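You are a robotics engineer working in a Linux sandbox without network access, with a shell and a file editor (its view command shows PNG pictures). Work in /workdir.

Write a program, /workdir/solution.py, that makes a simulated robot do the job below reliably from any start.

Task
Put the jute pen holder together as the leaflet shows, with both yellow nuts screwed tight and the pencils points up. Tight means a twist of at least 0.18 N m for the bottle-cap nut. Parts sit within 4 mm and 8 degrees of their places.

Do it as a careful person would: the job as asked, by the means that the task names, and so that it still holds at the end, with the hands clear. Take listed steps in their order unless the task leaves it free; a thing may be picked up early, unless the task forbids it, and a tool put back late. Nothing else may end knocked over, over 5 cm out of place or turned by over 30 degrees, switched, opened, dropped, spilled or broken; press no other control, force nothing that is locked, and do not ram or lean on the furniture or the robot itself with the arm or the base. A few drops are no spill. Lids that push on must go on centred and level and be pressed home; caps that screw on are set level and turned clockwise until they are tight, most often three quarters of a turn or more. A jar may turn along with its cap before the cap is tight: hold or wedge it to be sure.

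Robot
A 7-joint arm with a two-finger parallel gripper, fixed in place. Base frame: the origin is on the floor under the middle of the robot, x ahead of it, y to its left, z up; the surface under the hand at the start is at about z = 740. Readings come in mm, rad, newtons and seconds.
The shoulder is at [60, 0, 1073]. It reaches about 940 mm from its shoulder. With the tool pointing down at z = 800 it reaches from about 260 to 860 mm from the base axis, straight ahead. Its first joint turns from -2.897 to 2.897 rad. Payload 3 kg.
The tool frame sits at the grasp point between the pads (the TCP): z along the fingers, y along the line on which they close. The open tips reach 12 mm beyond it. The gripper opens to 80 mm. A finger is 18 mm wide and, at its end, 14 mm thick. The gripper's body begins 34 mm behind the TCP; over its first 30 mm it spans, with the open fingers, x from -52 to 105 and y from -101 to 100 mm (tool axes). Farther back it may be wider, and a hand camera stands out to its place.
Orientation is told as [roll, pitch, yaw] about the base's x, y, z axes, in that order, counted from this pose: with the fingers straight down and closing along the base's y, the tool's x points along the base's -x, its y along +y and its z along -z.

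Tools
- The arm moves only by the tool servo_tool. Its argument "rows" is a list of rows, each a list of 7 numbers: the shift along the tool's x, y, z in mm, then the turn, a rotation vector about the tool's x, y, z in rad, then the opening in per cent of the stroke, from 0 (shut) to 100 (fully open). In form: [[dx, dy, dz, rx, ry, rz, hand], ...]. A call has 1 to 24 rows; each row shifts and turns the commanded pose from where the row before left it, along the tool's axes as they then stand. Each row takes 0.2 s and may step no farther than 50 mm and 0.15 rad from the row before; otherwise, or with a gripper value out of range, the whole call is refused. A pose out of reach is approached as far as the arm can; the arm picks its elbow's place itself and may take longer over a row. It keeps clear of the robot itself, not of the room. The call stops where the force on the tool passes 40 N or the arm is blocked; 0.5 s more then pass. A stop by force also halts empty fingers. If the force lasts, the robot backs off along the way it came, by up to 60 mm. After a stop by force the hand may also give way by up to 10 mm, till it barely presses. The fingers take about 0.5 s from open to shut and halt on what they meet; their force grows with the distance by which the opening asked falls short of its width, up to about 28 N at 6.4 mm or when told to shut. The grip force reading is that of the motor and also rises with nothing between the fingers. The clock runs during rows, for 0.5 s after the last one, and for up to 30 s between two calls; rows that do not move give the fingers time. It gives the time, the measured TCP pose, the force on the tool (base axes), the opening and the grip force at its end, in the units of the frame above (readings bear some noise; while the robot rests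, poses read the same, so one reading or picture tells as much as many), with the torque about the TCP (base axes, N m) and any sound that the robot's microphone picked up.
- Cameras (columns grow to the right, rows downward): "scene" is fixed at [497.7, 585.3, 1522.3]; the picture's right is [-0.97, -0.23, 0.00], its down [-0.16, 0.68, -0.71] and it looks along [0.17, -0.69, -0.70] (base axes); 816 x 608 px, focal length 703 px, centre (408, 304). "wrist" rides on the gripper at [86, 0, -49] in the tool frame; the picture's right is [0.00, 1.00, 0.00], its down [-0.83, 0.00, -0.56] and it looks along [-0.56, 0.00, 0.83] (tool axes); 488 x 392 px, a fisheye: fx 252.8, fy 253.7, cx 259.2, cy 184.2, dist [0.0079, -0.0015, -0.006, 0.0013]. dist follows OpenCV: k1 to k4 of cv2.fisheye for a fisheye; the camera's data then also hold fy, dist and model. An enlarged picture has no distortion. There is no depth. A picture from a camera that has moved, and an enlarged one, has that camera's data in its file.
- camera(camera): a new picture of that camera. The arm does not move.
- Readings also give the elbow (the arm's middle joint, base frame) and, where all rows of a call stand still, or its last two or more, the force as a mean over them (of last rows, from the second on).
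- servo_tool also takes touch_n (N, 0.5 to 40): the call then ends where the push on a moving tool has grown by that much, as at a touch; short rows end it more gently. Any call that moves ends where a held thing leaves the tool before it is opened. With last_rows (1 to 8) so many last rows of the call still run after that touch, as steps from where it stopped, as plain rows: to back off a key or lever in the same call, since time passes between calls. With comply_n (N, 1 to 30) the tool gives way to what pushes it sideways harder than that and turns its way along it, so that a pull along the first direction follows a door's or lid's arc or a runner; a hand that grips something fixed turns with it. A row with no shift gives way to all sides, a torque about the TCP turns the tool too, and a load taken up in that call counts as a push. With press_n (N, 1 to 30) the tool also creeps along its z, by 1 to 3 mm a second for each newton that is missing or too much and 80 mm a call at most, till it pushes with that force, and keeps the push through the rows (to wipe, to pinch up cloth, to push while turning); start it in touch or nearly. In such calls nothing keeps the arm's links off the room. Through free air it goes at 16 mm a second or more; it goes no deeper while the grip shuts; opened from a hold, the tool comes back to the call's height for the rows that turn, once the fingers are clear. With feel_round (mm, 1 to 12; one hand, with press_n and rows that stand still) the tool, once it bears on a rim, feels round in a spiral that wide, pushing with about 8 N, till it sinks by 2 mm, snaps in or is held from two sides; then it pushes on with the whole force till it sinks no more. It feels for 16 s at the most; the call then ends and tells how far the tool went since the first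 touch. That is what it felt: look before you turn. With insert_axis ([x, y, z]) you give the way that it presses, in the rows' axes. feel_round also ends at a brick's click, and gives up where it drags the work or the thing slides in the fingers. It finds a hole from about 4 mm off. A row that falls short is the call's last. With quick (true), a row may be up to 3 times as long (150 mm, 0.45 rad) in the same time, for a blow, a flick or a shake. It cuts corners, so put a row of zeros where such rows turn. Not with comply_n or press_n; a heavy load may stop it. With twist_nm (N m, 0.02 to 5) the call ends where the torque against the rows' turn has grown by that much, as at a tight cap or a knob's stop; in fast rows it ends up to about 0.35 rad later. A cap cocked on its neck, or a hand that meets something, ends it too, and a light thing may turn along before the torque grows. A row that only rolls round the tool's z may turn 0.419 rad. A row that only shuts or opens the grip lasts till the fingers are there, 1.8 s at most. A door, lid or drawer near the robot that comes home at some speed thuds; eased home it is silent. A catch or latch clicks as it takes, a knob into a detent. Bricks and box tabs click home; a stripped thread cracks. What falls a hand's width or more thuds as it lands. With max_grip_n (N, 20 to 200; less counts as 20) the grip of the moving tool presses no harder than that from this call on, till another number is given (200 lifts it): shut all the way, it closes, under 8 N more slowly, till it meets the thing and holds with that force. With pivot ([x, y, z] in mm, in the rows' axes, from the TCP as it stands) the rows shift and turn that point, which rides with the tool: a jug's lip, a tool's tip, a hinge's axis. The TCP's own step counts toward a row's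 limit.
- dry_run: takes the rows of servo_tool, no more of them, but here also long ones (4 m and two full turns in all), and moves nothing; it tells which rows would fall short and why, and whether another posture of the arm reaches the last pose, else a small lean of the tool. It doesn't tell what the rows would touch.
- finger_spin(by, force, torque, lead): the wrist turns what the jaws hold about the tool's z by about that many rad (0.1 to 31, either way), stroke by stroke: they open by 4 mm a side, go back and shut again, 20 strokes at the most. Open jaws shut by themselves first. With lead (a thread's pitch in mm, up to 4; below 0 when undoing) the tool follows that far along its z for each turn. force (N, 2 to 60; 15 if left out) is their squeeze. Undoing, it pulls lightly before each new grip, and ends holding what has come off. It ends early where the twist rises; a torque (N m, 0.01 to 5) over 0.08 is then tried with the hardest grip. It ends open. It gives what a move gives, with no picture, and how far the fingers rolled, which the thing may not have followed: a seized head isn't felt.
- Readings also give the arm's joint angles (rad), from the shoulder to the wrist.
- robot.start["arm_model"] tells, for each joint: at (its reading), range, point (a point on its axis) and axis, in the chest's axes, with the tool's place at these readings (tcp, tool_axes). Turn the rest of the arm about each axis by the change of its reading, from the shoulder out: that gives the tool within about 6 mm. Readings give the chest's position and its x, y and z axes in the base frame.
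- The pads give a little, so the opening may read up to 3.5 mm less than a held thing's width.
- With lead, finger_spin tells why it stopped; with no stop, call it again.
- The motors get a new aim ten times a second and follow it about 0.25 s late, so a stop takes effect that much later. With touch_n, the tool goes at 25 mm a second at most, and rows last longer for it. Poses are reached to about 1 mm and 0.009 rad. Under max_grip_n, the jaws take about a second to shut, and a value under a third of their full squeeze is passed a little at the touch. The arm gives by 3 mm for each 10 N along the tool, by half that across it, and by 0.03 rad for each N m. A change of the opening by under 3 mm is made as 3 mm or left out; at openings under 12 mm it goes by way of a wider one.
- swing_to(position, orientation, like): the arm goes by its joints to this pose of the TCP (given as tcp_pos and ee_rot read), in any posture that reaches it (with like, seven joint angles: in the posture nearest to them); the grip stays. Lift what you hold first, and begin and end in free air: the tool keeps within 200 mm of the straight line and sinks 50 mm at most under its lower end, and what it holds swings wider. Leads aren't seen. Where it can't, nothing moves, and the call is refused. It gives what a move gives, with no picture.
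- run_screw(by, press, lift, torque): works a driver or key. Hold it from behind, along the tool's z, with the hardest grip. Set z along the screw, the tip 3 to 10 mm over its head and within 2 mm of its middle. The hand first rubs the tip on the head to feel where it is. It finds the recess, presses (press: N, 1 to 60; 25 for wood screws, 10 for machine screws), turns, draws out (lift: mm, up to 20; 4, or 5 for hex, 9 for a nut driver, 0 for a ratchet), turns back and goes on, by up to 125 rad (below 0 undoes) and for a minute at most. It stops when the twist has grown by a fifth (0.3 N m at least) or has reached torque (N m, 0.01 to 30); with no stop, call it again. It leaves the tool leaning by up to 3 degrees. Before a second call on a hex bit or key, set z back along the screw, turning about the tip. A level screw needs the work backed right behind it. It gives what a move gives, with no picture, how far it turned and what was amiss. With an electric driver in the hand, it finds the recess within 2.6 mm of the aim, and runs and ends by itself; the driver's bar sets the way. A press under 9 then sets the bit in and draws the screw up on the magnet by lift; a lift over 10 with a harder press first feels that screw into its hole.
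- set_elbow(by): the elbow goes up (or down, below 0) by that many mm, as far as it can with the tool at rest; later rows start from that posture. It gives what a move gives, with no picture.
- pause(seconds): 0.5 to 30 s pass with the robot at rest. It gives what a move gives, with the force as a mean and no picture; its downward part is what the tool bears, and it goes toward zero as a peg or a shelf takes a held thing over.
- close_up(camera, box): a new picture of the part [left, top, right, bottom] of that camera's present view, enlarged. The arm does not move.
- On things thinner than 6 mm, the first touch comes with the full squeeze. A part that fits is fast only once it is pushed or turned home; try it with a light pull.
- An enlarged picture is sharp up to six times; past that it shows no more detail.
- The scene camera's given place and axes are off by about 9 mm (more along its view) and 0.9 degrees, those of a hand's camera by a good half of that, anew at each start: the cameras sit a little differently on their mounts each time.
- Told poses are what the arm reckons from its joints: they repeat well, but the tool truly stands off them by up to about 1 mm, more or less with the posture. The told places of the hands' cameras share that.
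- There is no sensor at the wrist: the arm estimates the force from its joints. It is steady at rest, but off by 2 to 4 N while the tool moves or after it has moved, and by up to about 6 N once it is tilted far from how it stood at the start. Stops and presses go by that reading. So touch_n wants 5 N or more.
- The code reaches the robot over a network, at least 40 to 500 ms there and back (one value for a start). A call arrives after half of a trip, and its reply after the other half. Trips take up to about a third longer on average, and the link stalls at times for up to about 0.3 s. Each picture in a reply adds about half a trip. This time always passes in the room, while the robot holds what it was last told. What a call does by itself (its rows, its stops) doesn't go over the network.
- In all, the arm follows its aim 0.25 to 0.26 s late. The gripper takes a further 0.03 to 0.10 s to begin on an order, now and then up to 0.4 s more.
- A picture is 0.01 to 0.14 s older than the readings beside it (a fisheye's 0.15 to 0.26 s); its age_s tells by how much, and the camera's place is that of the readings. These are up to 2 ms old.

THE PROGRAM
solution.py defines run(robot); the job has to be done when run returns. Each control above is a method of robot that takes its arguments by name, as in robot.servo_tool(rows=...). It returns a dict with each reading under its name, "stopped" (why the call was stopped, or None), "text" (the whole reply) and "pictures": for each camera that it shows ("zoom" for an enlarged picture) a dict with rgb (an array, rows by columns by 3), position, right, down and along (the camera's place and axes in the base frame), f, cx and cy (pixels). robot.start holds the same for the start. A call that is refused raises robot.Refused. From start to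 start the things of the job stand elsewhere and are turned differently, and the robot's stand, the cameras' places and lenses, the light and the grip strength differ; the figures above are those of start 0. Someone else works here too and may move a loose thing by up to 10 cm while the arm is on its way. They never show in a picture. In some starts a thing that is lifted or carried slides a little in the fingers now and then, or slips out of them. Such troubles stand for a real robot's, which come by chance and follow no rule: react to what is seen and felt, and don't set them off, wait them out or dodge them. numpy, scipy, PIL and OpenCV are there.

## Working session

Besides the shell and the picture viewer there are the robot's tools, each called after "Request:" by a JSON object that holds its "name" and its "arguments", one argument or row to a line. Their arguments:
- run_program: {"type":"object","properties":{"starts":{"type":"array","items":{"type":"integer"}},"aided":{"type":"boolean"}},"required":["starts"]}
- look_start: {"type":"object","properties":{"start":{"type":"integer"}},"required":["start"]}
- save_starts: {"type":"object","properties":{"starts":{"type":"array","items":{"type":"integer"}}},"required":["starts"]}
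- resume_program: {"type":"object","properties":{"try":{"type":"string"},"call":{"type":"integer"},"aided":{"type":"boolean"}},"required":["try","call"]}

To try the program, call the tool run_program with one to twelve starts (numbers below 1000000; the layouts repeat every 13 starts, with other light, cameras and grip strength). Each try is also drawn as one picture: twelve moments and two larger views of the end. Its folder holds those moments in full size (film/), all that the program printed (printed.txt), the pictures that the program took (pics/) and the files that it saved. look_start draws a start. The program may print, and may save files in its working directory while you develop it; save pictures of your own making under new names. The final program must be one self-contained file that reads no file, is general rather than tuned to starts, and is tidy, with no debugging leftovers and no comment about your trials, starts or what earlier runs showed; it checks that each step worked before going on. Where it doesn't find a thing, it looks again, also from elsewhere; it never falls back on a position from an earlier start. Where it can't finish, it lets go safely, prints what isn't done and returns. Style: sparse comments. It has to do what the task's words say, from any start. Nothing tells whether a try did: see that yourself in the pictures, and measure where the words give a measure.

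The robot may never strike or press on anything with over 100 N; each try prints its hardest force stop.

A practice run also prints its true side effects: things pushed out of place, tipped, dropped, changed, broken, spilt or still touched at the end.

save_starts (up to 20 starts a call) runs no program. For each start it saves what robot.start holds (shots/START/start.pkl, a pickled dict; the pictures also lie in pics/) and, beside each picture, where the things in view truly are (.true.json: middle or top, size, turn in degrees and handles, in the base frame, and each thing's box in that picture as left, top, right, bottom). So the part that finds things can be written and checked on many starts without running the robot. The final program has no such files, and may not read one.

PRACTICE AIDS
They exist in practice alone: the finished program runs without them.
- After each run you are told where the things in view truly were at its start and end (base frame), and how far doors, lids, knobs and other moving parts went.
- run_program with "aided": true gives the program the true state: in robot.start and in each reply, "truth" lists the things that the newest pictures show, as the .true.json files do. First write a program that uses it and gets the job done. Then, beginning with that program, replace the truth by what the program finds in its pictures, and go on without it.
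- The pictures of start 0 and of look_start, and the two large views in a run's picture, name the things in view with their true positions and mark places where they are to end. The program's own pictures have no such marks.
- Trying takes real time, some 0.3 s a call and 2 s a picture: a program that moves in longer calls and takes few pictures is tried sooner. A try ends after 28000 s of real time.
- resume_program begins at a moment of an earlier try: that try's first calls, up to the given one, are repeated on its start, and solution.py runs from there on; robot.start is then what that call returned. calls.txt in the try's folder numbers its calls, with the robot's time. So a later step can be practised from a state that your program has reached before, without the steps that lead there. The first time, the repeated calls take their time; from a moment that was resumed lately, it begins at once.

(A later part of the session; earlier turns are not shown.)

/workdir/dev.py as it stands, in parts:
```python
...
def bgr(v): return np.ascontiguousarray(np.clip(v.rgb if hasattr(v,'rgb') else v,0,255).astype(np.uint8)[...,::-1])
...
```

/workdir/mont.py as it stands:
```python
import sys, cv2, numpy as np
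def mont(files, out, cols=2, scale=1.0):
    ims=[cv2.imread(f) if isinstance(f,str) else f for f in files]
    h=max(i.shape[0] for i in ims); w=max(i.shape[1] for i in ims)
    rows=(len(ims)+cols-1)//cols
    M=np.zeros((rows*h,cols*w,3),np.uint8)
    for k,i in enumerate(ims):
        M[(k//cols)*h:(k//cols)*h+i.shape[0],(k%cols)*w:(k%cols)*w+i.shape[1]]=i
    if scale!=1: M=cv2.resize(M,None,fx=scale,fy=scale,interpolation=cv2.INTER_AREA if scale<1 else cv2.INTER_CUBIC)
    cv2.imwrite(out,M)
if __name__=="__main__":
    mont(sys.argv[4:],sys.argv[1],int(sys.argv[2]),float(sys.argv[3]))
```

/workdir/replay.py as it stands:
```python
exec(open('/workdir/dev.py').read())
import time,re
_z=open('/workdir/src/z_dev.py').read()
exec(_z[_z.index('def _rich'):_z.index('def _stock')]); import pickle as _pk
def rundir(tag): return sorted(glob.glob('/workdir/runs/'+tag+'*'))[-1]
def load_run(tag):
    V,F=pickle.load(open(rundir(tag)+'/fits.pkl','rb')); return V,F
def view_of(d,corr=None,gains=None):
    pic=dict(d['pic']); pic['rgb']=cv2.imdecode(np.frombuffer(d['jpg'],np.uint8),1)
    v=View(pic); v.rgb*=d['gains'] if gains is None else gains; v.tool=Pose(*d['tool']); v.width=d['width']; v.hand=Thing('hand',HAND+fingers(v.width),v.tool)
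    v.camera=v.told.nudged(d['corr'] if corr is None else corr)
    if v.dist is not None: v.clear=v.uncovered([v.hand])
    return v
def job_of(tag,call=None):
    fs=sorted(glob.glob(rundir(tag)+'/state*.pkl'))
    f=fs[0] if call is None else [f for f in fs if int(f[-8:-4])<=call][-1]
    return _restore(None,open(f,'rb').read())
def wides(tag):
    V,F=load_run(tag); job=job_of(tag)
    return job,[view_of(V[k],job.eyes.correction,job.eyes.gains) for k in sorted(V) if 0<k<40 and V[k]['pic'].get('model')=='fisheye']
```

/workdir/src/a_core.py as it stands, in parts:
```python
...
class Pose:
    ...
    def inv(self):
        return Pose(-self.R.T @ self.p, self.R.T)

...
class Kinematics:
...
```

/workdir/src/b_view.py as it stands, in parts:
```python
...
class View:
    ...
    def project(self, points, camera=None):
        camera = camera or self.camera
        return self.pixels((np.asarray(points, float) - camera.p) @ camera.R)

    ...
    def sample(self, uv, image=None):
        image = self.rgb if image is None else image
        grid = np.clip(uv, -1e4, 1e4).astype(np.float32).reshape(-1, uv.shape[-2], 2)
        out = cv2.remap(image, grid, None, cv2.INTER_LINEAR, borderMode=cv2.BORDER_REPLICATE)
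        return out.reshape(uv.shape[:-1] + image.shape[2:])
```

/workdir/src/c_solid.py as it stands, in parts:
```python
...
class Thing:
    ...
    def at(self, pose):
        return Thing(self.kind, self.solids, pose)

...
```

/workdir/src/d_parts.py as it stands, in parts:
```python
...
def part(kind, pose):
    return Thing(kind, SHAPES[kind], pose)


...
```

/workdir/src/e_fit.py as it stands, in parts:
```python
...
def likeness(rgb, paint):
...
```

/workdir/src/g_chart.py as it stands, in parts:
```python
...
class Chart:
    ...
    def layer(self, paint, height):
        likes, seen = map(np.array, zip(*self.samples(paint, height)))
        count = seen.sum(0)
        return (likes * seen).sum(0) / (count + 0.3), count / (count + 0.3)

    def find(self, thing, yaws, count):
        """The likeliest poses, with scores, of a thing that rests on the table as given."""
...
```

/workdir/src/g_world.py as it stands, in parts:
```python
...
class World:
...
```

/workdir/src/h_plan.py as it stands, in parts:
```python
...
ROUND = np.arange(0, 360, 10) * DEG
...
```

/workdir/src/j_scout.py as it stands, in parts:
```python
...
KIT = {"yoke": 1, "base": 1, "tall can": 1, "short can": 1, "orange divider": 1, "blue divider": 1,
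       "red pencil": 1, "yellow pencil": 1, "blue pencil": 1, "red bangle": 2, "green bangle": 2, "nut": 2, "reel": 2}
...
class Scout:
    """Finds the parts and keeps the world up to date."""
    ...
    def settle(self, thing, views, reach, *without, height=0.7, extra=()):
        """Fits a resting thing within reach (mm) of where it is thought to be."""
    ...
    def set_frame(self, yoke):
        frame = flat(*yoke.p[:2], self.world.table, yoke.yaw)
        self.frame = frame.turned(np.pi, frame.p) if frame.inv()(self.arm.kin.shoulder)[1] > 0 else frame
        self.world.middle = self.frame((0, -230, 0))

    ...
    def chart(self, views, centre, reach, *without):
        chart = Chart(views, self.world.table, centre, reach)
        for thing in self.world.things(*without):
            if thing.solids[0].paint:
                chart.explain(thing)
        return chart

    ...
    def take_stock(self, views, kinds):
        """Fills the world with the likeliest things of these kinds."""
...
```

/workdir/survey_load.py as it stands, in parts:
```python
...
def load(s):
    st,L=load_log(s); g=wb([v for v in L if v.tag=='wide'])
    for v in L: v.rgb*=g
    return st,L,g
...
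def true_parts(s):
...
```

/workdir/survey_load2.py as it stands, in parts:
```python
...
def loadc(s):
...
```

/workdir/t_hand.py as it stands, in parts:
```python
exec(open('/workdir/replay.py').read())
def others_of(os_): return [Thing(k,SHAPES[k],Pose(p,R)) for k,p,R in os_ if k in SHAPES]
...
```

View /workdir/v/a.png

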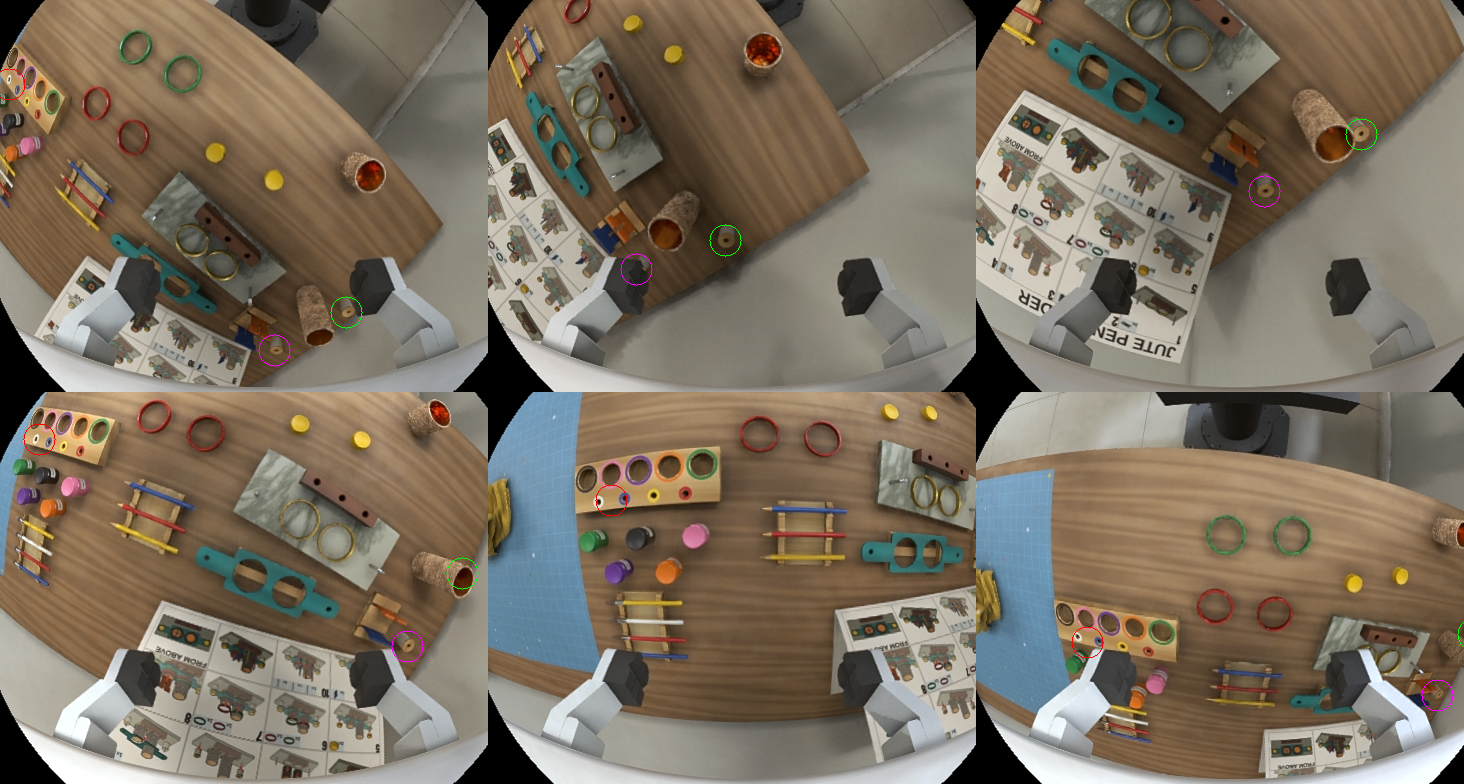

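```bash
cd /workdir && cat survey_load.py survey_load2.py; ls -la runs/00[78]*/log.pkl runs/01[78]*/fits.pkl runs/009*/fits.pkl | awk '{print $5,$9}'; cat t_map.py | head -30
```

```text
exec(open('/workdir/dev.py').read())
def load_log(s):
    f=glob.glob(f'/workdir/runs/00[78]_start{s}/log.pkl')[0]
    st=start(s); m=mount_of(st); out=[]
    for tag,rgb,p,R,ff,c,dist,rd in pickle.load(open(f,'rb')):
        pic=dict(rgb=rgb,position=p,right=R[:,0],down=R[:,1],along=R[:,2],f=ff[0],fy=ff[1],cx=c[0],cy=c[1],dist=dist,model='fisheye' if dist is not None else None)
        v=View(pic,m,rd['grip_width']); v.tag=tag; v.reading=rd; out.append(v)
    return st,out
def truth(s):
    T={}
    for k in (s%13,s%13+13,s%13+26):
        for c in ('scene','wrist'):
            f=f'/workdir/shots/{k}/pics/000_{c}.true.json'
            try:
                for t in json.load(open(f))['things']: T[(t['name'],tuple(t['centre']))]=t
            except FileNotFoundError: pass
    return list(T.values())
WOOD=np.array([1.25,1.0,0.74])
def wb(views):
    px=np.vstack([v.rgb[20:240:3,60:430:3].reshape(-1,3) for v in views])+1
    c=np.log(px/px[:,1:2]); m=np.log(WOOD)
    for r in (0.25,0.1,0.06,0.06):
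        m=np.median(c[np.abs(c-m).max(1)<r],0)
    return (WOOD/np.exp(m)).astype(np.float32)
def load(s):
    st,L=load_log(s); g=wb([v for v in L if v.tag=='wide'])
    for v in L: v.rgb*=g
    return st,L,g
def tpose(T,name,i=0):
    t=[t for t in T if name in t['name']][i]; return flat(*t['centre'][:2],740,t['yaw']*DEG)
NAMES={'marble':'base','tall':'tall can','short':'short can','cotton':'reel','yoke':'yoke','nut':'nut','red bangle':'red bangle','green bangle':'green bangle','orange div':'orange divider','blue div':'blue divider','red col':'red pencil','yellow col':'yellow pencil','blue col':'blue pencil'}
def true_parts(s):
    T=truth(s); out=[]; ty=tpose(T,'yoke')
    for t in T:
        k=[v for n,v in NAMES.items() if n in t['name']][0]
        P=flat(*t['centre'][:2],740,t['yaw']*DEG)
        if k=='yoke': P=P.up(16)
        if 'divider' in k: P=P.up(4)
        if 'pencil' in k: P=flat(*t['centre'][:2],758,ty.yaw)*Pose((-67.5,0,0),rot(EY*90*DEG))
        out.append(part(k,P))
    return out
CAL=pickle.load(open('/workdir/cal.pkl','rb'))
def loadc(s):
    st,L,g=load(s)
    for v in L: v.camera=v.told.nudged(CAL[s][:6])
    return st,L
def vmask(v):
    h,w=v.rgb.shape[:2]; uv=np.mgrid[:h,:w][::-1].reshape(2,-1).T; r=v.rays(uv)
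    d,_,_=cast([Thing('h',HAND+fingers(v.width),v.tool)],v.camera.p,r@v.camera.R.T)
    return ndimage.binary_erosion((np.isinf(d)&(r[:,2]>np.cos(60*DEG))).reshape(h,w),iterations=4).astype(np.float32)
def mosaic(views,P):
    lay=[]
    for v in views:
        if not hasattr(v,'mk'): v.mk=vmask(v)
        q=v.project(P); c=v.sample(q); c[(v.sample(q,v.mk)<.99)|((P-v.camera.p)@v.camera.R[:,2]<0)]=np.nan; lay.append(c)
    import warnings; warnings.simplefilter('ignore')
    return bgr(np.nan_to_num(np.nanmean(lay,0)))
def load5():
    log=pickle.load(open('/workdir/runs/005_start0/log.pkl','rb')); st=start(0); m=mount_of(st); out=[]
    for tag,pic,rd,_ in log:
        v=View(pic,m,rd['grip_width']); v.tag=tag; v.camera=v.told.nudged([-2.19,-3.76,-1.62,-0.0003,-0.0044,-0.0123]); out.append(v)
    return out
def wire(im,v,thing,col=(0,255,255)):
    for so in thing.solids:
        p,_=so.edges(thing.pose.inv()(v.camera.p),1.0)
        for q in v.project(thing.pose(p)):
            if abs(q).max()<2000: cv2.circle(im,(int(q[0]*16),int(q[1]*16)),10,col,-1,cv2.LINE_AA,4)
    return im
exec(open('/workdir/survey_load.py').read())
WOOD=np.array([1.0,0.8,0.59])
def loadc(s):
    st,L=load_log(s)
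    for v in L:
        v.camera=v.told.nudged(CAL[s][:6]); v.hand=Thing('h',HAND+fingers(v.width),v.tool)
        if v.tag=='wide': v.clear=v.uncovered([v.hand])
    g=white_balance([v for v in L if v.tag=='wide'])
    for v in L: v.rgb*=g
    return st,L
12891904 runs/007_start13/log.pkl
12891981 runs/007_start14/log.pkl
12891935 runs/007_start15/log.pkl
12891924 runs/007_start16/log.pkl
11461226 runs/007_start17/log.pkl
12891966 runs/007_start18/log.pkl
12891941 runs/008_start19/log.pkl
12891982 runs/008_start20/log.pkl
12891938 runs/008_start21/log.pkl
12891912 runs/008_start22/log.pkl
12891913 runs/008_start23/log.pkl
12891933 runs/008_start24/log.pkl
12891913 runs/008_start25/log.pkl
8846292 runs/009_start1/fits.pkl
15261678 runs/017_start1/fits.pkl
69599183 runs/018_start1/fits.pkl
12568736 runs/018_start12/fits.pkl
114859051 runs/018_start2/fits.pkl
67798977 runs/018_start4/fits.pkl
68738536 runs/018_start5/fits.pkl
20047943 runs/018_start7/fits.pkl
exec(open('/workdir/survey_load2.py').read())
ims=[]; ALL={}
for s in range(13,26):
    st,L=loadc(s); P=true_parts(s); W=[v for v in L if v.tag=='wide']; D={p.kind:p for p in P}
    Y=D['yoke'].pose; T=Y.up(-16); kin=Kinematics(st)
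    ch=Chart(W,740,Y((0,-120,0)),560)
    if sum(p.kind=='nut' for p in P)<2:
        ch.explain(D['nut']); P.append(part('nut',ch.find(part('nut',Pose()),[0],1)[0][1]))
    lf=T*flat(-15,95,0,0)
    x,sh=fit([Sight(v,part('leaflet',lf),lambda x,v=v:(v.camera,lf.nudged([x[0],x[1],0,0,0,x[2]])),[v.hand],5) for v in W],[50,50,.2],grid(3,i0=(60,6),i1=(45,3),i2=(.2,.015)),(8,4,3))
    lf=lf.nudged([x[0],x[1],0,0,0,x[2]])
    ALL[s%13]=dict(parts=[(p.kind,p.pose.p,p.pose.R) for p in P],T=(T.p,T.R),lf=(lf.p,lf.R))
    k=0.62; im=np.full((int(800*k),int(900*k),3),255,np.uint8)
    px=lambda p:(T.inv()(p)[...,:2]*(1,-1)+(430,250))*k
    for th in P+[part('cradle',T),part('divider rack',T*Pose((-205,-15.5,0))),part('pencil rack',T*Pose((217,-25,0))),Thing('lf',[box((-211,211),(0,2),(0,2))],lf)]:
        for q in px(th.points()).astype(int):
            if 0<=q[0]<im.shape[1] and 0<=q[1]<im.shape[0]: im[q[1],q[0]]={'nut':(0,200,220),'reel':(200,0,200),'red bangle':(0,0,255),'green bangle':(0,160,0)}.get(th.kind,(90,90,90))
    c=px(kin.shoulder).astype(int)
    for r in (700,800,880): cv2.circle(im,tuple(map(int,c)),int(r*k),(255,150,0),1)
    cv2.line(im,(int(25*k),0),(int(25*k),900),(0,0,0),1)
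    cv2.putText(im,f'{s%13} sh {T.inv()(kin.shoulder).round()}',(20,20),0,.5,(0,0,0),1); ims.append(im)
    b=T.inv()*D['base'].pose
    print(s%13,'base',b.p.round(),round(b.yaw/DEG),'r',np.linalg.norm(D['base'].pose.p[:2]-kin.shoulder[:2]).round(),'az-v',round(wrap(kin.azimuth(D['base'].pose.p)-D['base'].pose.yaw-np.pi/2)/DEG),'yoke r',np.linalg.norm(Y.p[:2]-kin.shoulder[:2]).round(), len(P))
pickle.dump(ALL,open('layouts.pkl','wb'))
mont(ims[:6],'v/a.png',3,1);mont(ims[6:],'v/b.png',3,1)
```

```bash
cd /workdir && cat > t_reel.py <<'P'
exec(open('/workdir/survey_load2.py').read())
exec(open('/workdir/replay.py').read().split('\n',1)[1])
import types
def cases():
    for s in range(13,26):
        st,L=loadc(s); yield s,Kinematics(st),[v for v in L if v.tag=='wide'],740
    for s in (1,12,4,2,5,7):
        job,vs=wides(f'018_start{s}/'); yield s,job.arm.kin,vs,job.world.table
if __name__=='__main__':
  for s,kin,W,table in cases():
    P=true_parts(s); w=World(table); sc=Scout(types.SimpleNamespace(kin=kin),None,None,w)
    sc.set_frame([p for p in P if p.kind=='yoke'][0].pose); F=sc.frame.inv()
    sc.take_stock(W,list(KIT)[:-1])
    ch=sc.chart(W,sc.frame((0,-120,0)),560); o=[]
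    for score,pose in ch.find(part('reel',Pose()),[0.],5):
        th,sh=sc.settle(part('reel',pose),W,12,height=0.01)
        d=min(np.linalg.norm(p.pose.p-th.pose.p) for p in P if p.kind=='reel')
        o.append(f"{'OK' if d<10 else 'x '} {score:.2f}/{sh:.2f}@{F(pose.p)[0]:.0f},{F(pose.p)[1]:.0f}")
    print(s,' | '.join(o),flush=True)
P
sed -i "s#glob.glob('/workdir/runs/'+tag+'\*')#glob.glob('/workdir/runs/'+(tag[:-1] if tag[-1]=='/' else tag+'*'))#" replay.py; time python t_reel.py; python - <<'P'
import pickle,numpy as np
A=pickle.load(open('/workdir/layouts.pkl','rb')); R={}
for k,d in A.items():
    p,Rm=d['T']
    for kind,q,_ in d['parts']: R.setdefault(kind.split()[-1],[]).append(((q-p)@Rm)[:2])
for k,v in R.items(): print(k,np.min(v,0).round(),np.max(v,0).round())
P
```

```text
13 OK 0.81/0.48@-196,-282 | OK 0.76/0.49@170,-161 | x  0.58/0.13@516,-87 | x  0.47/0.11@569,-88 | x  0.47/0.11@355,-93
14 OK 0.66/0.24@-69,-323 | x  0.51/0.11@514,-95 | x  0.45/0.10@461,-94 | OK 0.42/0.30@-272,-100 | x  0.42/0.11@349,-103
15 OK 0.75/0.54@-324,-164 | x  0.58/0.14@515,-91 | OK 0.55/0.58@-284,5 | x  0.46/0.16@560,-92 | x  0.45/0.12@355,-97
16 OK 0.74/0.39@-93,-326 | OK 0.66/0.32@132,-286 | x  0.56/0.14@515,-93 | x  0.45/0.13@352,-101 | x  0.45/0.13@465,-93
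17 OK 0.75/0.32@-40,-354 | x  0.65/0.15@487,36 | OK 0.62/0.45@-240,-122 | x  0.57/0.14@515,-94 | x  0.51/0.11@464,-95
18 OK 0.73/0.52@-63,-244 | OK 0.62/0.54@-323,-27 | x  0.55/0.13@515,-90 | x  0.46/0.13@352,-97 | x  0.44/0.09@463,-92
19 OK 0.62/0.61@-178,-83 | x  0.60/0.14@518,-85 | OK 0.57/0.50@-256,-113 | x  0.50/0.11@563,-84 | x  0.49/0.14@357,-92
20 OK 0.84/0.43@-145,-348 | OK 0.61/0.52@-285,1 | x  0.57/0.14@516,-83 | x  0.49/0.11@463,-87 | x  0.48/0.11@353,-92
21 OK 0.69/0.44@122,-311 | OK 0.66/0.47@-290,30 | x  0.58/0.18@514,-92 | x  0.51/0.09@355,-95 | x  0.49/0.08@461,-90
22 OK 0.76/0.49@-254,-200 | OK 0.62/0.61@-164,44 | x  0.60/0.13@517,-91 | x  0.50/0.12@465,-92 | x  0.49/0.12@355,-95
23 OK 0.77/0.38@72,-353 | OK 0.64/0.49@-288,-130 | x  0.59/0.13@520,-90 | x  0.49/0.11@355,-95 | x  0.49/0.10@467,-90
24 OK 0.80/0.56@-258,-122 | OK 0.75/0.53@-135,-209 | x  0.56/0.12@515,-87 | x  0.49/0.09@560,-88 | x  0.48/0.13@462,-89
25 OK 0.79/0.51@-134,-370 | OK 0.75/0.43@-221,-351 | x  0.55/0.14@514,-86 | x  0.51/0.16@562,-84 | x  0.45/0.13@354,-90
1 OK 0.78/0.44@-62,-320 | OK 0.67/0.52@-272,-105 | x  0.58/0.12@513,-90 | x  0.50/0.11@353,-95 | x  0.49/0.07@460,-92
12 OK 0.83/0.52@-133,-371 | OK 0.75/0.50@-222,-351 | x  0.60/0.19@515,-87 | x  0.54/0.17@562,-87 | x  0.48/0.18@454,129
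4 OK 0.78/0.47@-39,-356 | OK 0.73/0.54@-242,-124 | x  0.59/0.17@515,-90 | x  0.49/0.15@463,-91 | x  0.48/0.11@353,-97
2 OK 0.62/0.43@-325,-168 | x  0.57/0.16@514,-87 | x  0.48/0.14@354,-94 | x  0.47/0.13@559,-91 | x  0.47/0.13@414,-91
5 OK 0.72/0.42@-66,-241 | OK 0.59/0.48@-324,-22 | x  0.58/0.16@516,-95 | x  0.52/0.11@355,-96 | x  0.50/0.12@463,-95
7 OK 0.78/0.51@-144,-344 | OK 0.68/0.48@-284,5 | x  0.58/0.12@517,-84 | x  0.50/0.09@464,-86 | x  0.48/0.10@352,-93
base [ -46. -184.] [  39. -114.]
can [-313. -371.] [-78. -64.]
reel [-326. -371.] [170.  43.]
yoke [0. 0.] [0. 0.]
bangle [ -60. -368.] [389. 184.]
divider [-206.  -39.] [-204.    9.]
pencil [151. -64.] [155.  12.]
nut [-345. -367.] [384.   3.]
real	5m7.717s
user	6m19.934s
sys	0m4.818s
```

```bash
cd /workdir && cat > x1.py <<'P'
exec(open('replay.py').read())
job,vs=wides('018_start2'); w=job.world; sc=job.scout
w.loose=[t for t in w.loose if t.kind!='reel']
ims=[]
for p in ((758,528),(591,583)):
  c=np.array([*p,w.table+34]); row=[]
  ch=sc.chart(vs,c,40)
  for v,m in zip(vs,ch.masks):
    ring=v.project(c+np.array([[8*np.cos(a),8*np.sin(a),0] for a in ROUND]))
    col=v.sample(ring[None])[0]; hsv=cv2.cvtColor(col[None],cv2.COLOR_RGB2HSV)[0]
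    print(p,'mask',v.sample(ring[None],m).mean().round(2),'hsv',np.median(hsv,0),'like',likeness(col[None],'beech').mean().round(2))
    g=np.stack([ch.x,ch.y,ch.x*0+c[2]],-1); row.append(cv2.resize(bgr(v.sample(v.project(g))),(160,160),interpolation=cv2.INTER_NEAREST))
  for pa in ('hole','beech'): row.append(cv2.resize(bgr(np.repeat(ch.layer(pa,34)[0][...,None],3,-1)*255),(160,160),interpolation=cv2.INTER_NEAREST))
  print(ch.find(part('reel',Pose()),[0],1)[0][0]); ims.append(np.hstack(row))
cv2.imwrite('v/a.png',np.vstack(ims)); print(job.eyes.gains)
P
python x1.py
```

```text
(758, 528) mask 1.0 hsv [ 33.081   0.503 131.807] like 0.47
(758, 528) mask 0.0 hsv [44.382  0.099 37.891] like 0.01
(758, 528) mask 1.0 hsv [ 33.331   0.531 119.49 ] like 0.54
(758, 528) mask 1.0 hsv [ 33.29    0.488 155.885] like 0.53
(758, 528) mask 0.7 hsv [ 33.768   0.47  144.938] like 0.52
(758, 528) mask 1.0 hsv [ 32.285   0.491 130.318] like 0.33
0.3624359667301178
(591, 583) mask 0.95 hsv [ 34.812   0.471 149.822] like 0.73
(591, 583) mask 1.0 hsv [34.914  0.534 92.301] like 0.76
(591, 583) mask 0.93 hsv [ 34.601   0.469 159.852] like 0.77
(591, 583) mask 0.0 hsv [10.894  0.998 48.818] like 0.0
(591, 583) mask 0.0 hsv [ 60.79    0.106 156.317] like 0.0
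(591, 583) mask 1.0 hsv [30.419  0.502 74.5  ] like 0.17
0.5904874205589294
[1.    1.067 1.189]
```

View /workdir/v/a.png

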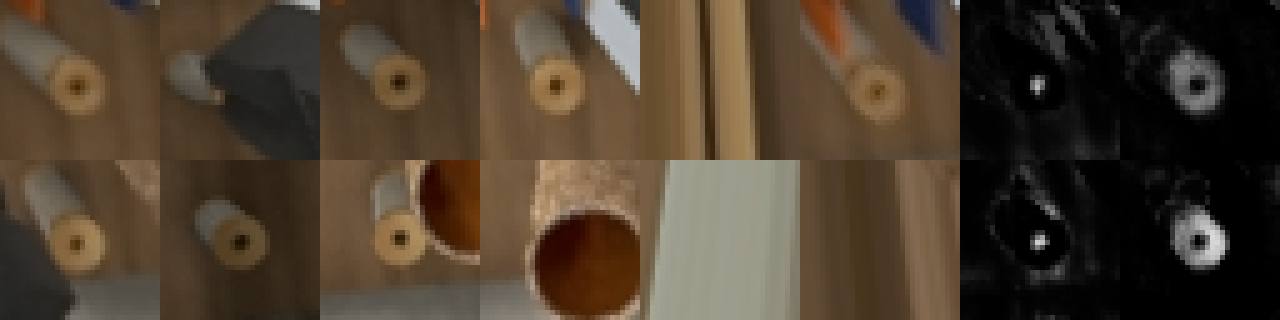

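```bash
cd /workdir && cat > an.py <<'P'
import sys,re
import numpy as np
num=lambda s:np.array([float(x) for x in re.findall(r'-?\d+\.?\d*',s)])
for r in sys.argv[1:]:
    print('#####',r); out=''; last=None; best={}
    def flush():
        global out,best
        for (c,k),(sh,e) in best.items(): out+=f' {k[:1] if k!=kind else ""}{int(sh*100)}'+(f'(e{e:.1f})' if e>1.6 else '')
        best={}
    for l in open(f'runs/{r}/log.txt'):
        if not l.startswith('['): continue
        c=int(l[1:5]); b=l[14:].strip()
        if b.startswith('fit '):
            k=b[4:].split(' sh ')[0].strip(); sh=float(b.split(' sh ')[1][:4])
            if best and c!=list(best)[0][0]: flush()
            last=(c,k) if sh>best.get((c,k),(-1,))[0]+(0.1 if (c,k) in best else 0) else None
            if last: best[last]=(sh,0)
            continue
        if b.startswith('truth err'):
            if last: e=np.linalg.norm(num(b.split('tilt')[0])); best[last]=(best[last][0],min(e,best[last][1] or 99))
            continue
        flush()
        if '=== STEP' in b: print(out); kind=b.split(' the ')[1].split(' [')[0]; out=f'{c:4d} {"TIGHTEN" if "tighten" in b else kind:14s}'
        elif b.startswith('plan'): out+=' '+re.sub(r' w\d+ at.*tilt (\S+) pick.*rm (\S+) slack',r' t\1 rm\2 sl',b[5:])+':'
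        elif b.startswith('put'): out+=' |put '+re.sub(r'.*\] (c\S+) .* rm (\S+) lift ',r'\1 rm\2 l',b)+':'
        elif b.startswith('move STOP') and 'touch' in b: out+=f' STOP{num(b)[2]:.0f}'
        elif b.startswith('passed'): out+=' >'
        elif b.startswith('lowered'): out+=' low'+b.split()[2]
        elif b.startswith('traced'): out+=' '+b.split()[1]
        elif b.startswith('STATE surveyed'): out=out[:19]
        elif b.startswith('twist'): out+=' '+b[6:]
        elif any(k in b for k in ('SETBACK','SEARCH','SOUND','stopped:','tight after','sideways','blockers')): out+=' <'+b[:70]+'>'
    flush(); print(out)
P
python an.py 018_start1 018_start4 018_start5 018_start7 | cut -c1-260 | head -75
```

```text
##### 018_start1

   0 short can      c0.0+0.0 t-0 rm25.0 sl 107: 94 |put c0.0 rm24.0 l0: 97 b85 95 b82 92 > STOP1 low18.1 95 True
  86 tall can       c0.0+0.0 t-0 rm25.0 sl 171: 93 |put c0.0 rm24.3 l0: 90 b84 86 b81 90 > low18.0 90 True
 112 reel           c0.1+0.0 t-10 rm22.5 sl 289: 83 |put c2.1 rm8.5 l0: 77 b71 82 b90 85 > low17.9 96 True
 138 reel           c0.1+0.2 t10 rm16.1 sl 58: 88 |put c2.2 rm8.2 l0: 74 b81 78 b66 72 > low18.4 87 True
 165 yoke           c3.2+0.3 t8 rm4.2 sl 88: 80 |put c0.3 rm10.0 l0: 70 b60 71 t84(e1.7) 72 > 72 s68 81 > 80 b69 65 > low52.7 66(e2.1) True
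 202 nut            c0.0+0.0 t-0 rm25.0 sl 333: 100 |put c0.1 rm5.4 l0: 96 b85 94 b56 91 > STOP1 low59.7 93 True
 228 TIGHTEN        66 83 <tight after 1120>
 288 nut            c0.1+0.1 t-10 rm10.1 sl 242: 100 |put c0.1 rm7.6 l0: 95 b77 98 b97 82 > low59.8 91 True
 314 TIGHTEN        93 99 <tight after 1321>
 384 red bangle     c0.1+0.0 t-10 rm25.0 sl 428: 94 |put c6.6 rm2.9 l36: 77 b90 76 t94 64 > low92.5 39 41 True
 416 green bangle   c0.3+0.1 t18 rm11.1 sl 289: 5 <SEARCH green bangle [  68.11 -549.81  746.15]> 63(e3.1) 87 False
 429 green bangle   c0.1+0.0 t-10 rm25.0 sl 271: 90 |put c0.3 rm3.6 l0: 80 b76 67 s83 56 > low56.7 35 47 True
 458 green bangle   c0.1+0.3 t-10 rm14.6 sl 75: 86 <sideways [-18.19 -10.5    0.  ]> |put c4.9 rm3.3 l24: 85 b90 85 t91 79 > low93.6 67 True
 485 red bangle     c0.1+0.0 t-10 rm25.0 sl 308: 90 |put c0.3 rm6.3 l0: 69 b75 66 s92 54 > low69.4 47 True
 512 orange divider c0.6+0.4 t10 rm13.5 sl 46: 86 |put c0.3 rm3.2 l0: 82 b71 85 s95 84(e1.7) > low47.5 83 True
 539 blue divider   c0.4+1.0 t-20 rm25.0 sl 34: 97 |put c0.5 rm5.2 l0: 86 b67 88 o82 79 > 66 o84 52 > low47.4 54 True
 572 red pencil     c1.2+8.3 t46 rm1.5 sl 120: 99 |put c0.1 rm7.8 l0: 85 b74 77 b71 78 > STOP3 low21.6 89 True
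 599 yellow pencil  c1.4+0.5 t70 rm3.0 sl 105: 98 |put c0.1 rm16.7 l0: 81 b66 79 b80 77 > STOP2 low20.9 90 True
 626 blue pencil    c1.2+7.0 t62 rm2.1 sl 171: 97 |put c0.1 rm15.4 l0: 81 b70 83 b74 76 > STOP2 low21.1 90(e3.1) True
##### 018_start4

   0 short can      c0.0+0.0 t-0 rm11.8 sl 189: 93 |put c0.0 rm24.9 l0: 99 b89 97 b88 98 > low18.4 91 True
  77 tall can       c0.0+0.0 t-0 rm25.0 sl 127: 98 |put c0.0 rm23.0 l0: 97 b90 98 b94 98 > low18.0 92 True
 100 reel           c0.3+0.0 t18 rm25.0 sl 346: 0 <SEARCH reel [282.85 440.99 756.51]> 52 73 False
 113 reel           c0.3+0.2 t18 rm8.2 sl 363: 79 |put c2.3 rm10.1 l0: 77 b80 71 b75 68 > low18.3 90 True
 139 reel           c0.3+0.1 t18 rm12.9 sl 57: 90 |put c2.1 rm10.1 l0: 79 b82 79 b68 82 > low18.5 90 True
 166 yoke           c4.6+7.2 t-0 rm1.0 sl 7: 85 |put c0.3 rm9.9 l0: 75 b70 79 t82 79 > 80 s93 84 > 81 b74 69 > low52.7 77 True
 203 nut            c0.0+0.0 t-0 rm17.7 sl 216: 100 |put c0.1 rm6.1 l0: 99 b88 94 b47 STOP-1 92 > low60.0 98 True
 229 TIGHTEN        89 95 <tight after 1207>
 298 nut            c0.3+0.1 t18 rm19.4 sl 89: 99 |put c0.3 rm6.9 l0: 56 b80 50 b50 38 > low60.6 82 True
 324 TIGHTEN        97 99 <tight after 1088>
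 428 red bangle     c0.1+0.0 t-10 rm20.7 sl 302: 91 |put c6.3 rm3.8 l36: 89 b93 81 t99 75 > low93.5 59 True
 455 green bangle   c0.1+0.0 t-10 rm25.0 sl 281: 94 |put c0.3 rm3.5 l0: 83 b87 77 s91 64 > low57.4 34 47 True
 487 green bangle   c0.1+0.5 t-10 rm8.6 sl 136: 89 |put c5.0 rm3.6 l24: 93 b94 92 t99 80 > low92.4 70 True
 513 red bangle     c0.3+0.0 t18 rm25.0 sl 189: 92 |put c0.2 rm6.1 l0: 55 b96 59 s93 71 > low70.0 77 True
 540 orange divider STOPOVER c1.0+0.7 t32 rm12.2 sl 28: 94 |put c0.1 rm25.0 l0: 89 low-0.0
 560 orange divider c0.5+0.2 t-0 rm25.0 sl 172: 89 |put c0.3 rm5.0 l0: 94 b76 94 s96 92 > low47.8 98 True
 586 blue divider   c3.6+3.9 t-46 rm25.0 sl 6: 96 |put c0.5 rm6.3 l0: 93 b80 94 o94 86 > 66 o89 52 > low47.6 40 True
 621 red pencil     c0.4+12.5 t70 rm0.6 sl 27: 99 STOP1 |put c0.4 rm6.6 l0: 75 b86 84 b97 87 > STOP2 low20.9 97 True
 647 yellow pencil  c3.3+15.0 t-78 rm0.4 sl 16: 86 |put c0.6 rm4.1 l0: 91 b81 77 b81 74 > STOP3 low22.0 0(e6.3) 92(e6.6) 74(e2.2) True
 682 blue pencil    c0.4+9.6 t70 rm3.1 sl 45: 98 |put c0.1 rm14.8 l0: 83 b83 97(e1.9) b76 84 > low21.2 92(e1.6) True
##### 018_start5

   0 short can      c0.0+0.0 t-0 rm25.0 sl 198: 98 |put c0.0 rm24.9 l0: 97 b88 97 b85 96 > low18.5 93 True
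  80 tall can       c0.1+0.1 t10 rm25.0 sl 52: 98 |put c0.0 rm22.8 l0: 98 b88 98 b88 97 > low18.3 98 True
 106 reel           c0.1+0.2 t-10 rm18.1 sl 209: 81 |put c2.1 rm8.5 l0: 82 b77 77 b94 80 > low17.9 92 True
 132 reel           STOPOVER c4.1+10.0 t-46 rm8.3 sl 4: 88 |put c0.0 rm22.1 l0: 74 low0.1
 154 reel           c0.1+0.0 t10 rm25.0 sl 280: 88 |put c2.2 rm8.7 l0: 84 b86 86 b67 84 > STOP1 low18.3 91 True
 181 yoke           c2.6+0.7 t-0 rm5.5 sl 78: 82(e1.7) |put c1.0 rm5.7 l0: 85 b65 82 t88 75 > 80 s92 75 > 77 b75 62(e1.7) > STOP2 low53.0 72 True
 218 nut            c0.0+0.0 t-0 rm25.0 sl 307: 100 |put c0.0 rm3.9 l0: 97 b93 94 b71 STOP-1 91 > low60.1 96 True
 244 TIGHTEN        68 0 <!!! SETBACK the nut is not down on the yoke>
 308 TIGHTEN        63 88 <tight after 1185>
 323 nut            c0.1+0.0 t-10 rm25.0 sl 116: 100 |put c0.1 rm7.1 l0: 95 b89 97 b98 92 > low59.8 97 True
 349 TIGHTEN        96 94 <tight after 1217>
 415 red bangle     c0.1+0.0 t-10 rm25.0 sl 398: 91 |put c6.1 rm3.6 l36: 86 b91 79 t98 68 > low93.1 49 True
 442 green bangle   c0.1+0.0 t-10 rm25.0 sl 353: 95 |put c0.3 rm4.4 l0: 86 b82 76 s90 61 > low57.4 39 50 True
 474 green bangle   c0.1+0.1 t-10 rm14.7 sl 241: 91 |put c4.6 rm3.6 l24: 91 b91 83 t99 79 > low92.9 52 True
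 498 red bangle     c0.4+2.8 t-20 rm3.6 sl 92: 84 |put c0.3 rm6.1 l0: 81 b73 73 s94 74 > low69.0 60 True
 525 orange divider c0.6+1.3 t10 rm13.3 sl 21: 94 |put c0.3 rm3.2 l0: 85 b69 91 s94 88 > low47.8 94 True
 552 blue divider   c0.9+1.3 t-30 rm25.0 sl 27: 95 |put c0.7 rm5.2 l2: 89 b68 89 o97 85 > 70 o87 54 > low50.0 43 True
 586 red pencil     c0.2+10.3 t62 rm2.5 sl 118: 94
 590 red pencil     c0.0+10.8 t54 rm1.9 sl 112: 95 |put c1.5 rm16.5 l0: 81 b84 96 b84 93 > STOP2 low21.1 84 True
 617 yellow pencil  c0.4+9.5 t70 rm2.9 sl 88: 97
 622 yellow pencil  c1.2+9.8 t62 rm2.4 sl 84: 98 |put c0.1 rm11.1 l0: 94(e1.6) b75 82 b84 STOP5 79 b80 72 > STOP2 low21.2 87 True
 655 blue pencil    c0.2+9.7 t62 rm2.6 sl 155: 94 |put c0.1 rm14.7 l0: 83 b78 83 b70 82(e1.7) > STOP2 low21.4 85 True
##### 018_start7

   0 short can      c0.0+0.0 t-0 rm25.0 sl 74: 100 |put c0.0 rm19.2 l0: 95 b81 97 b85 95 > low18.4 98 True
  80 tall can       c0.6+0.5 t25 rm25.0 sl 33: 98 |put c0.0 rm25.0 l0: 95 b85 95 b93 94 > low18.4 95 True
 106 reel           c0.1+0.0 t-10 rm25.0 sl 189: 81 |put c2.1 rm8.5 l0: 84 b81 80 b96 83 > low18.9 92 True
 133 reel           STOPOVER c9.6+10.8 t40 rm1.1 sl 6: 86 |put c0.1 rm11.4 l0: 67 STOP5 STOP5 STOP5 STOP5 <!!! SETBACK the reel sticks on its way down>
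 154 reel           |put c4.4 rm5.6 l4: 90 low17.8
 163 reel           c5.9+1.1 t-54 rm4.9 sl 216: 71
```

```bash
cd /workdir && cat > im2.py <<'P'
import sys,glob,cv2
sys.path.insert(0,'/workdir')
from mont import mont
n=int(sys.argv[1]); k=float(sys.argv[2]); fs=[]
for a in sys.argv[3:]:
    if 'start' in a: d='/workdir/runs/'+a; continue
    al=sorted(glob.glob(d+'/f[0-9]*.jpg'))
    if a[0]=='p': fs+=glob.glob(d+f'/pics/{int(a[1:]):03d}_*.png')
    elif '-' in a:
        lo,hi=map(int,a.split('-')); fs+=[f for f in al if lo<=int(f[-8:-4])<=hi]
    else: fs.append([f for f in al if int(f[-8:-4])<=int(a)][-1])
mont([cv2.resize(cv2.imread(f),(488,488)) for f in fs],'/workdir/v/a.png',n,k)
P
python im2.py 4 0.8 018_start1 412 416 454 458 018_start4 621 018_start5 308 018_start4 316 319
```

```text
(no output)
```

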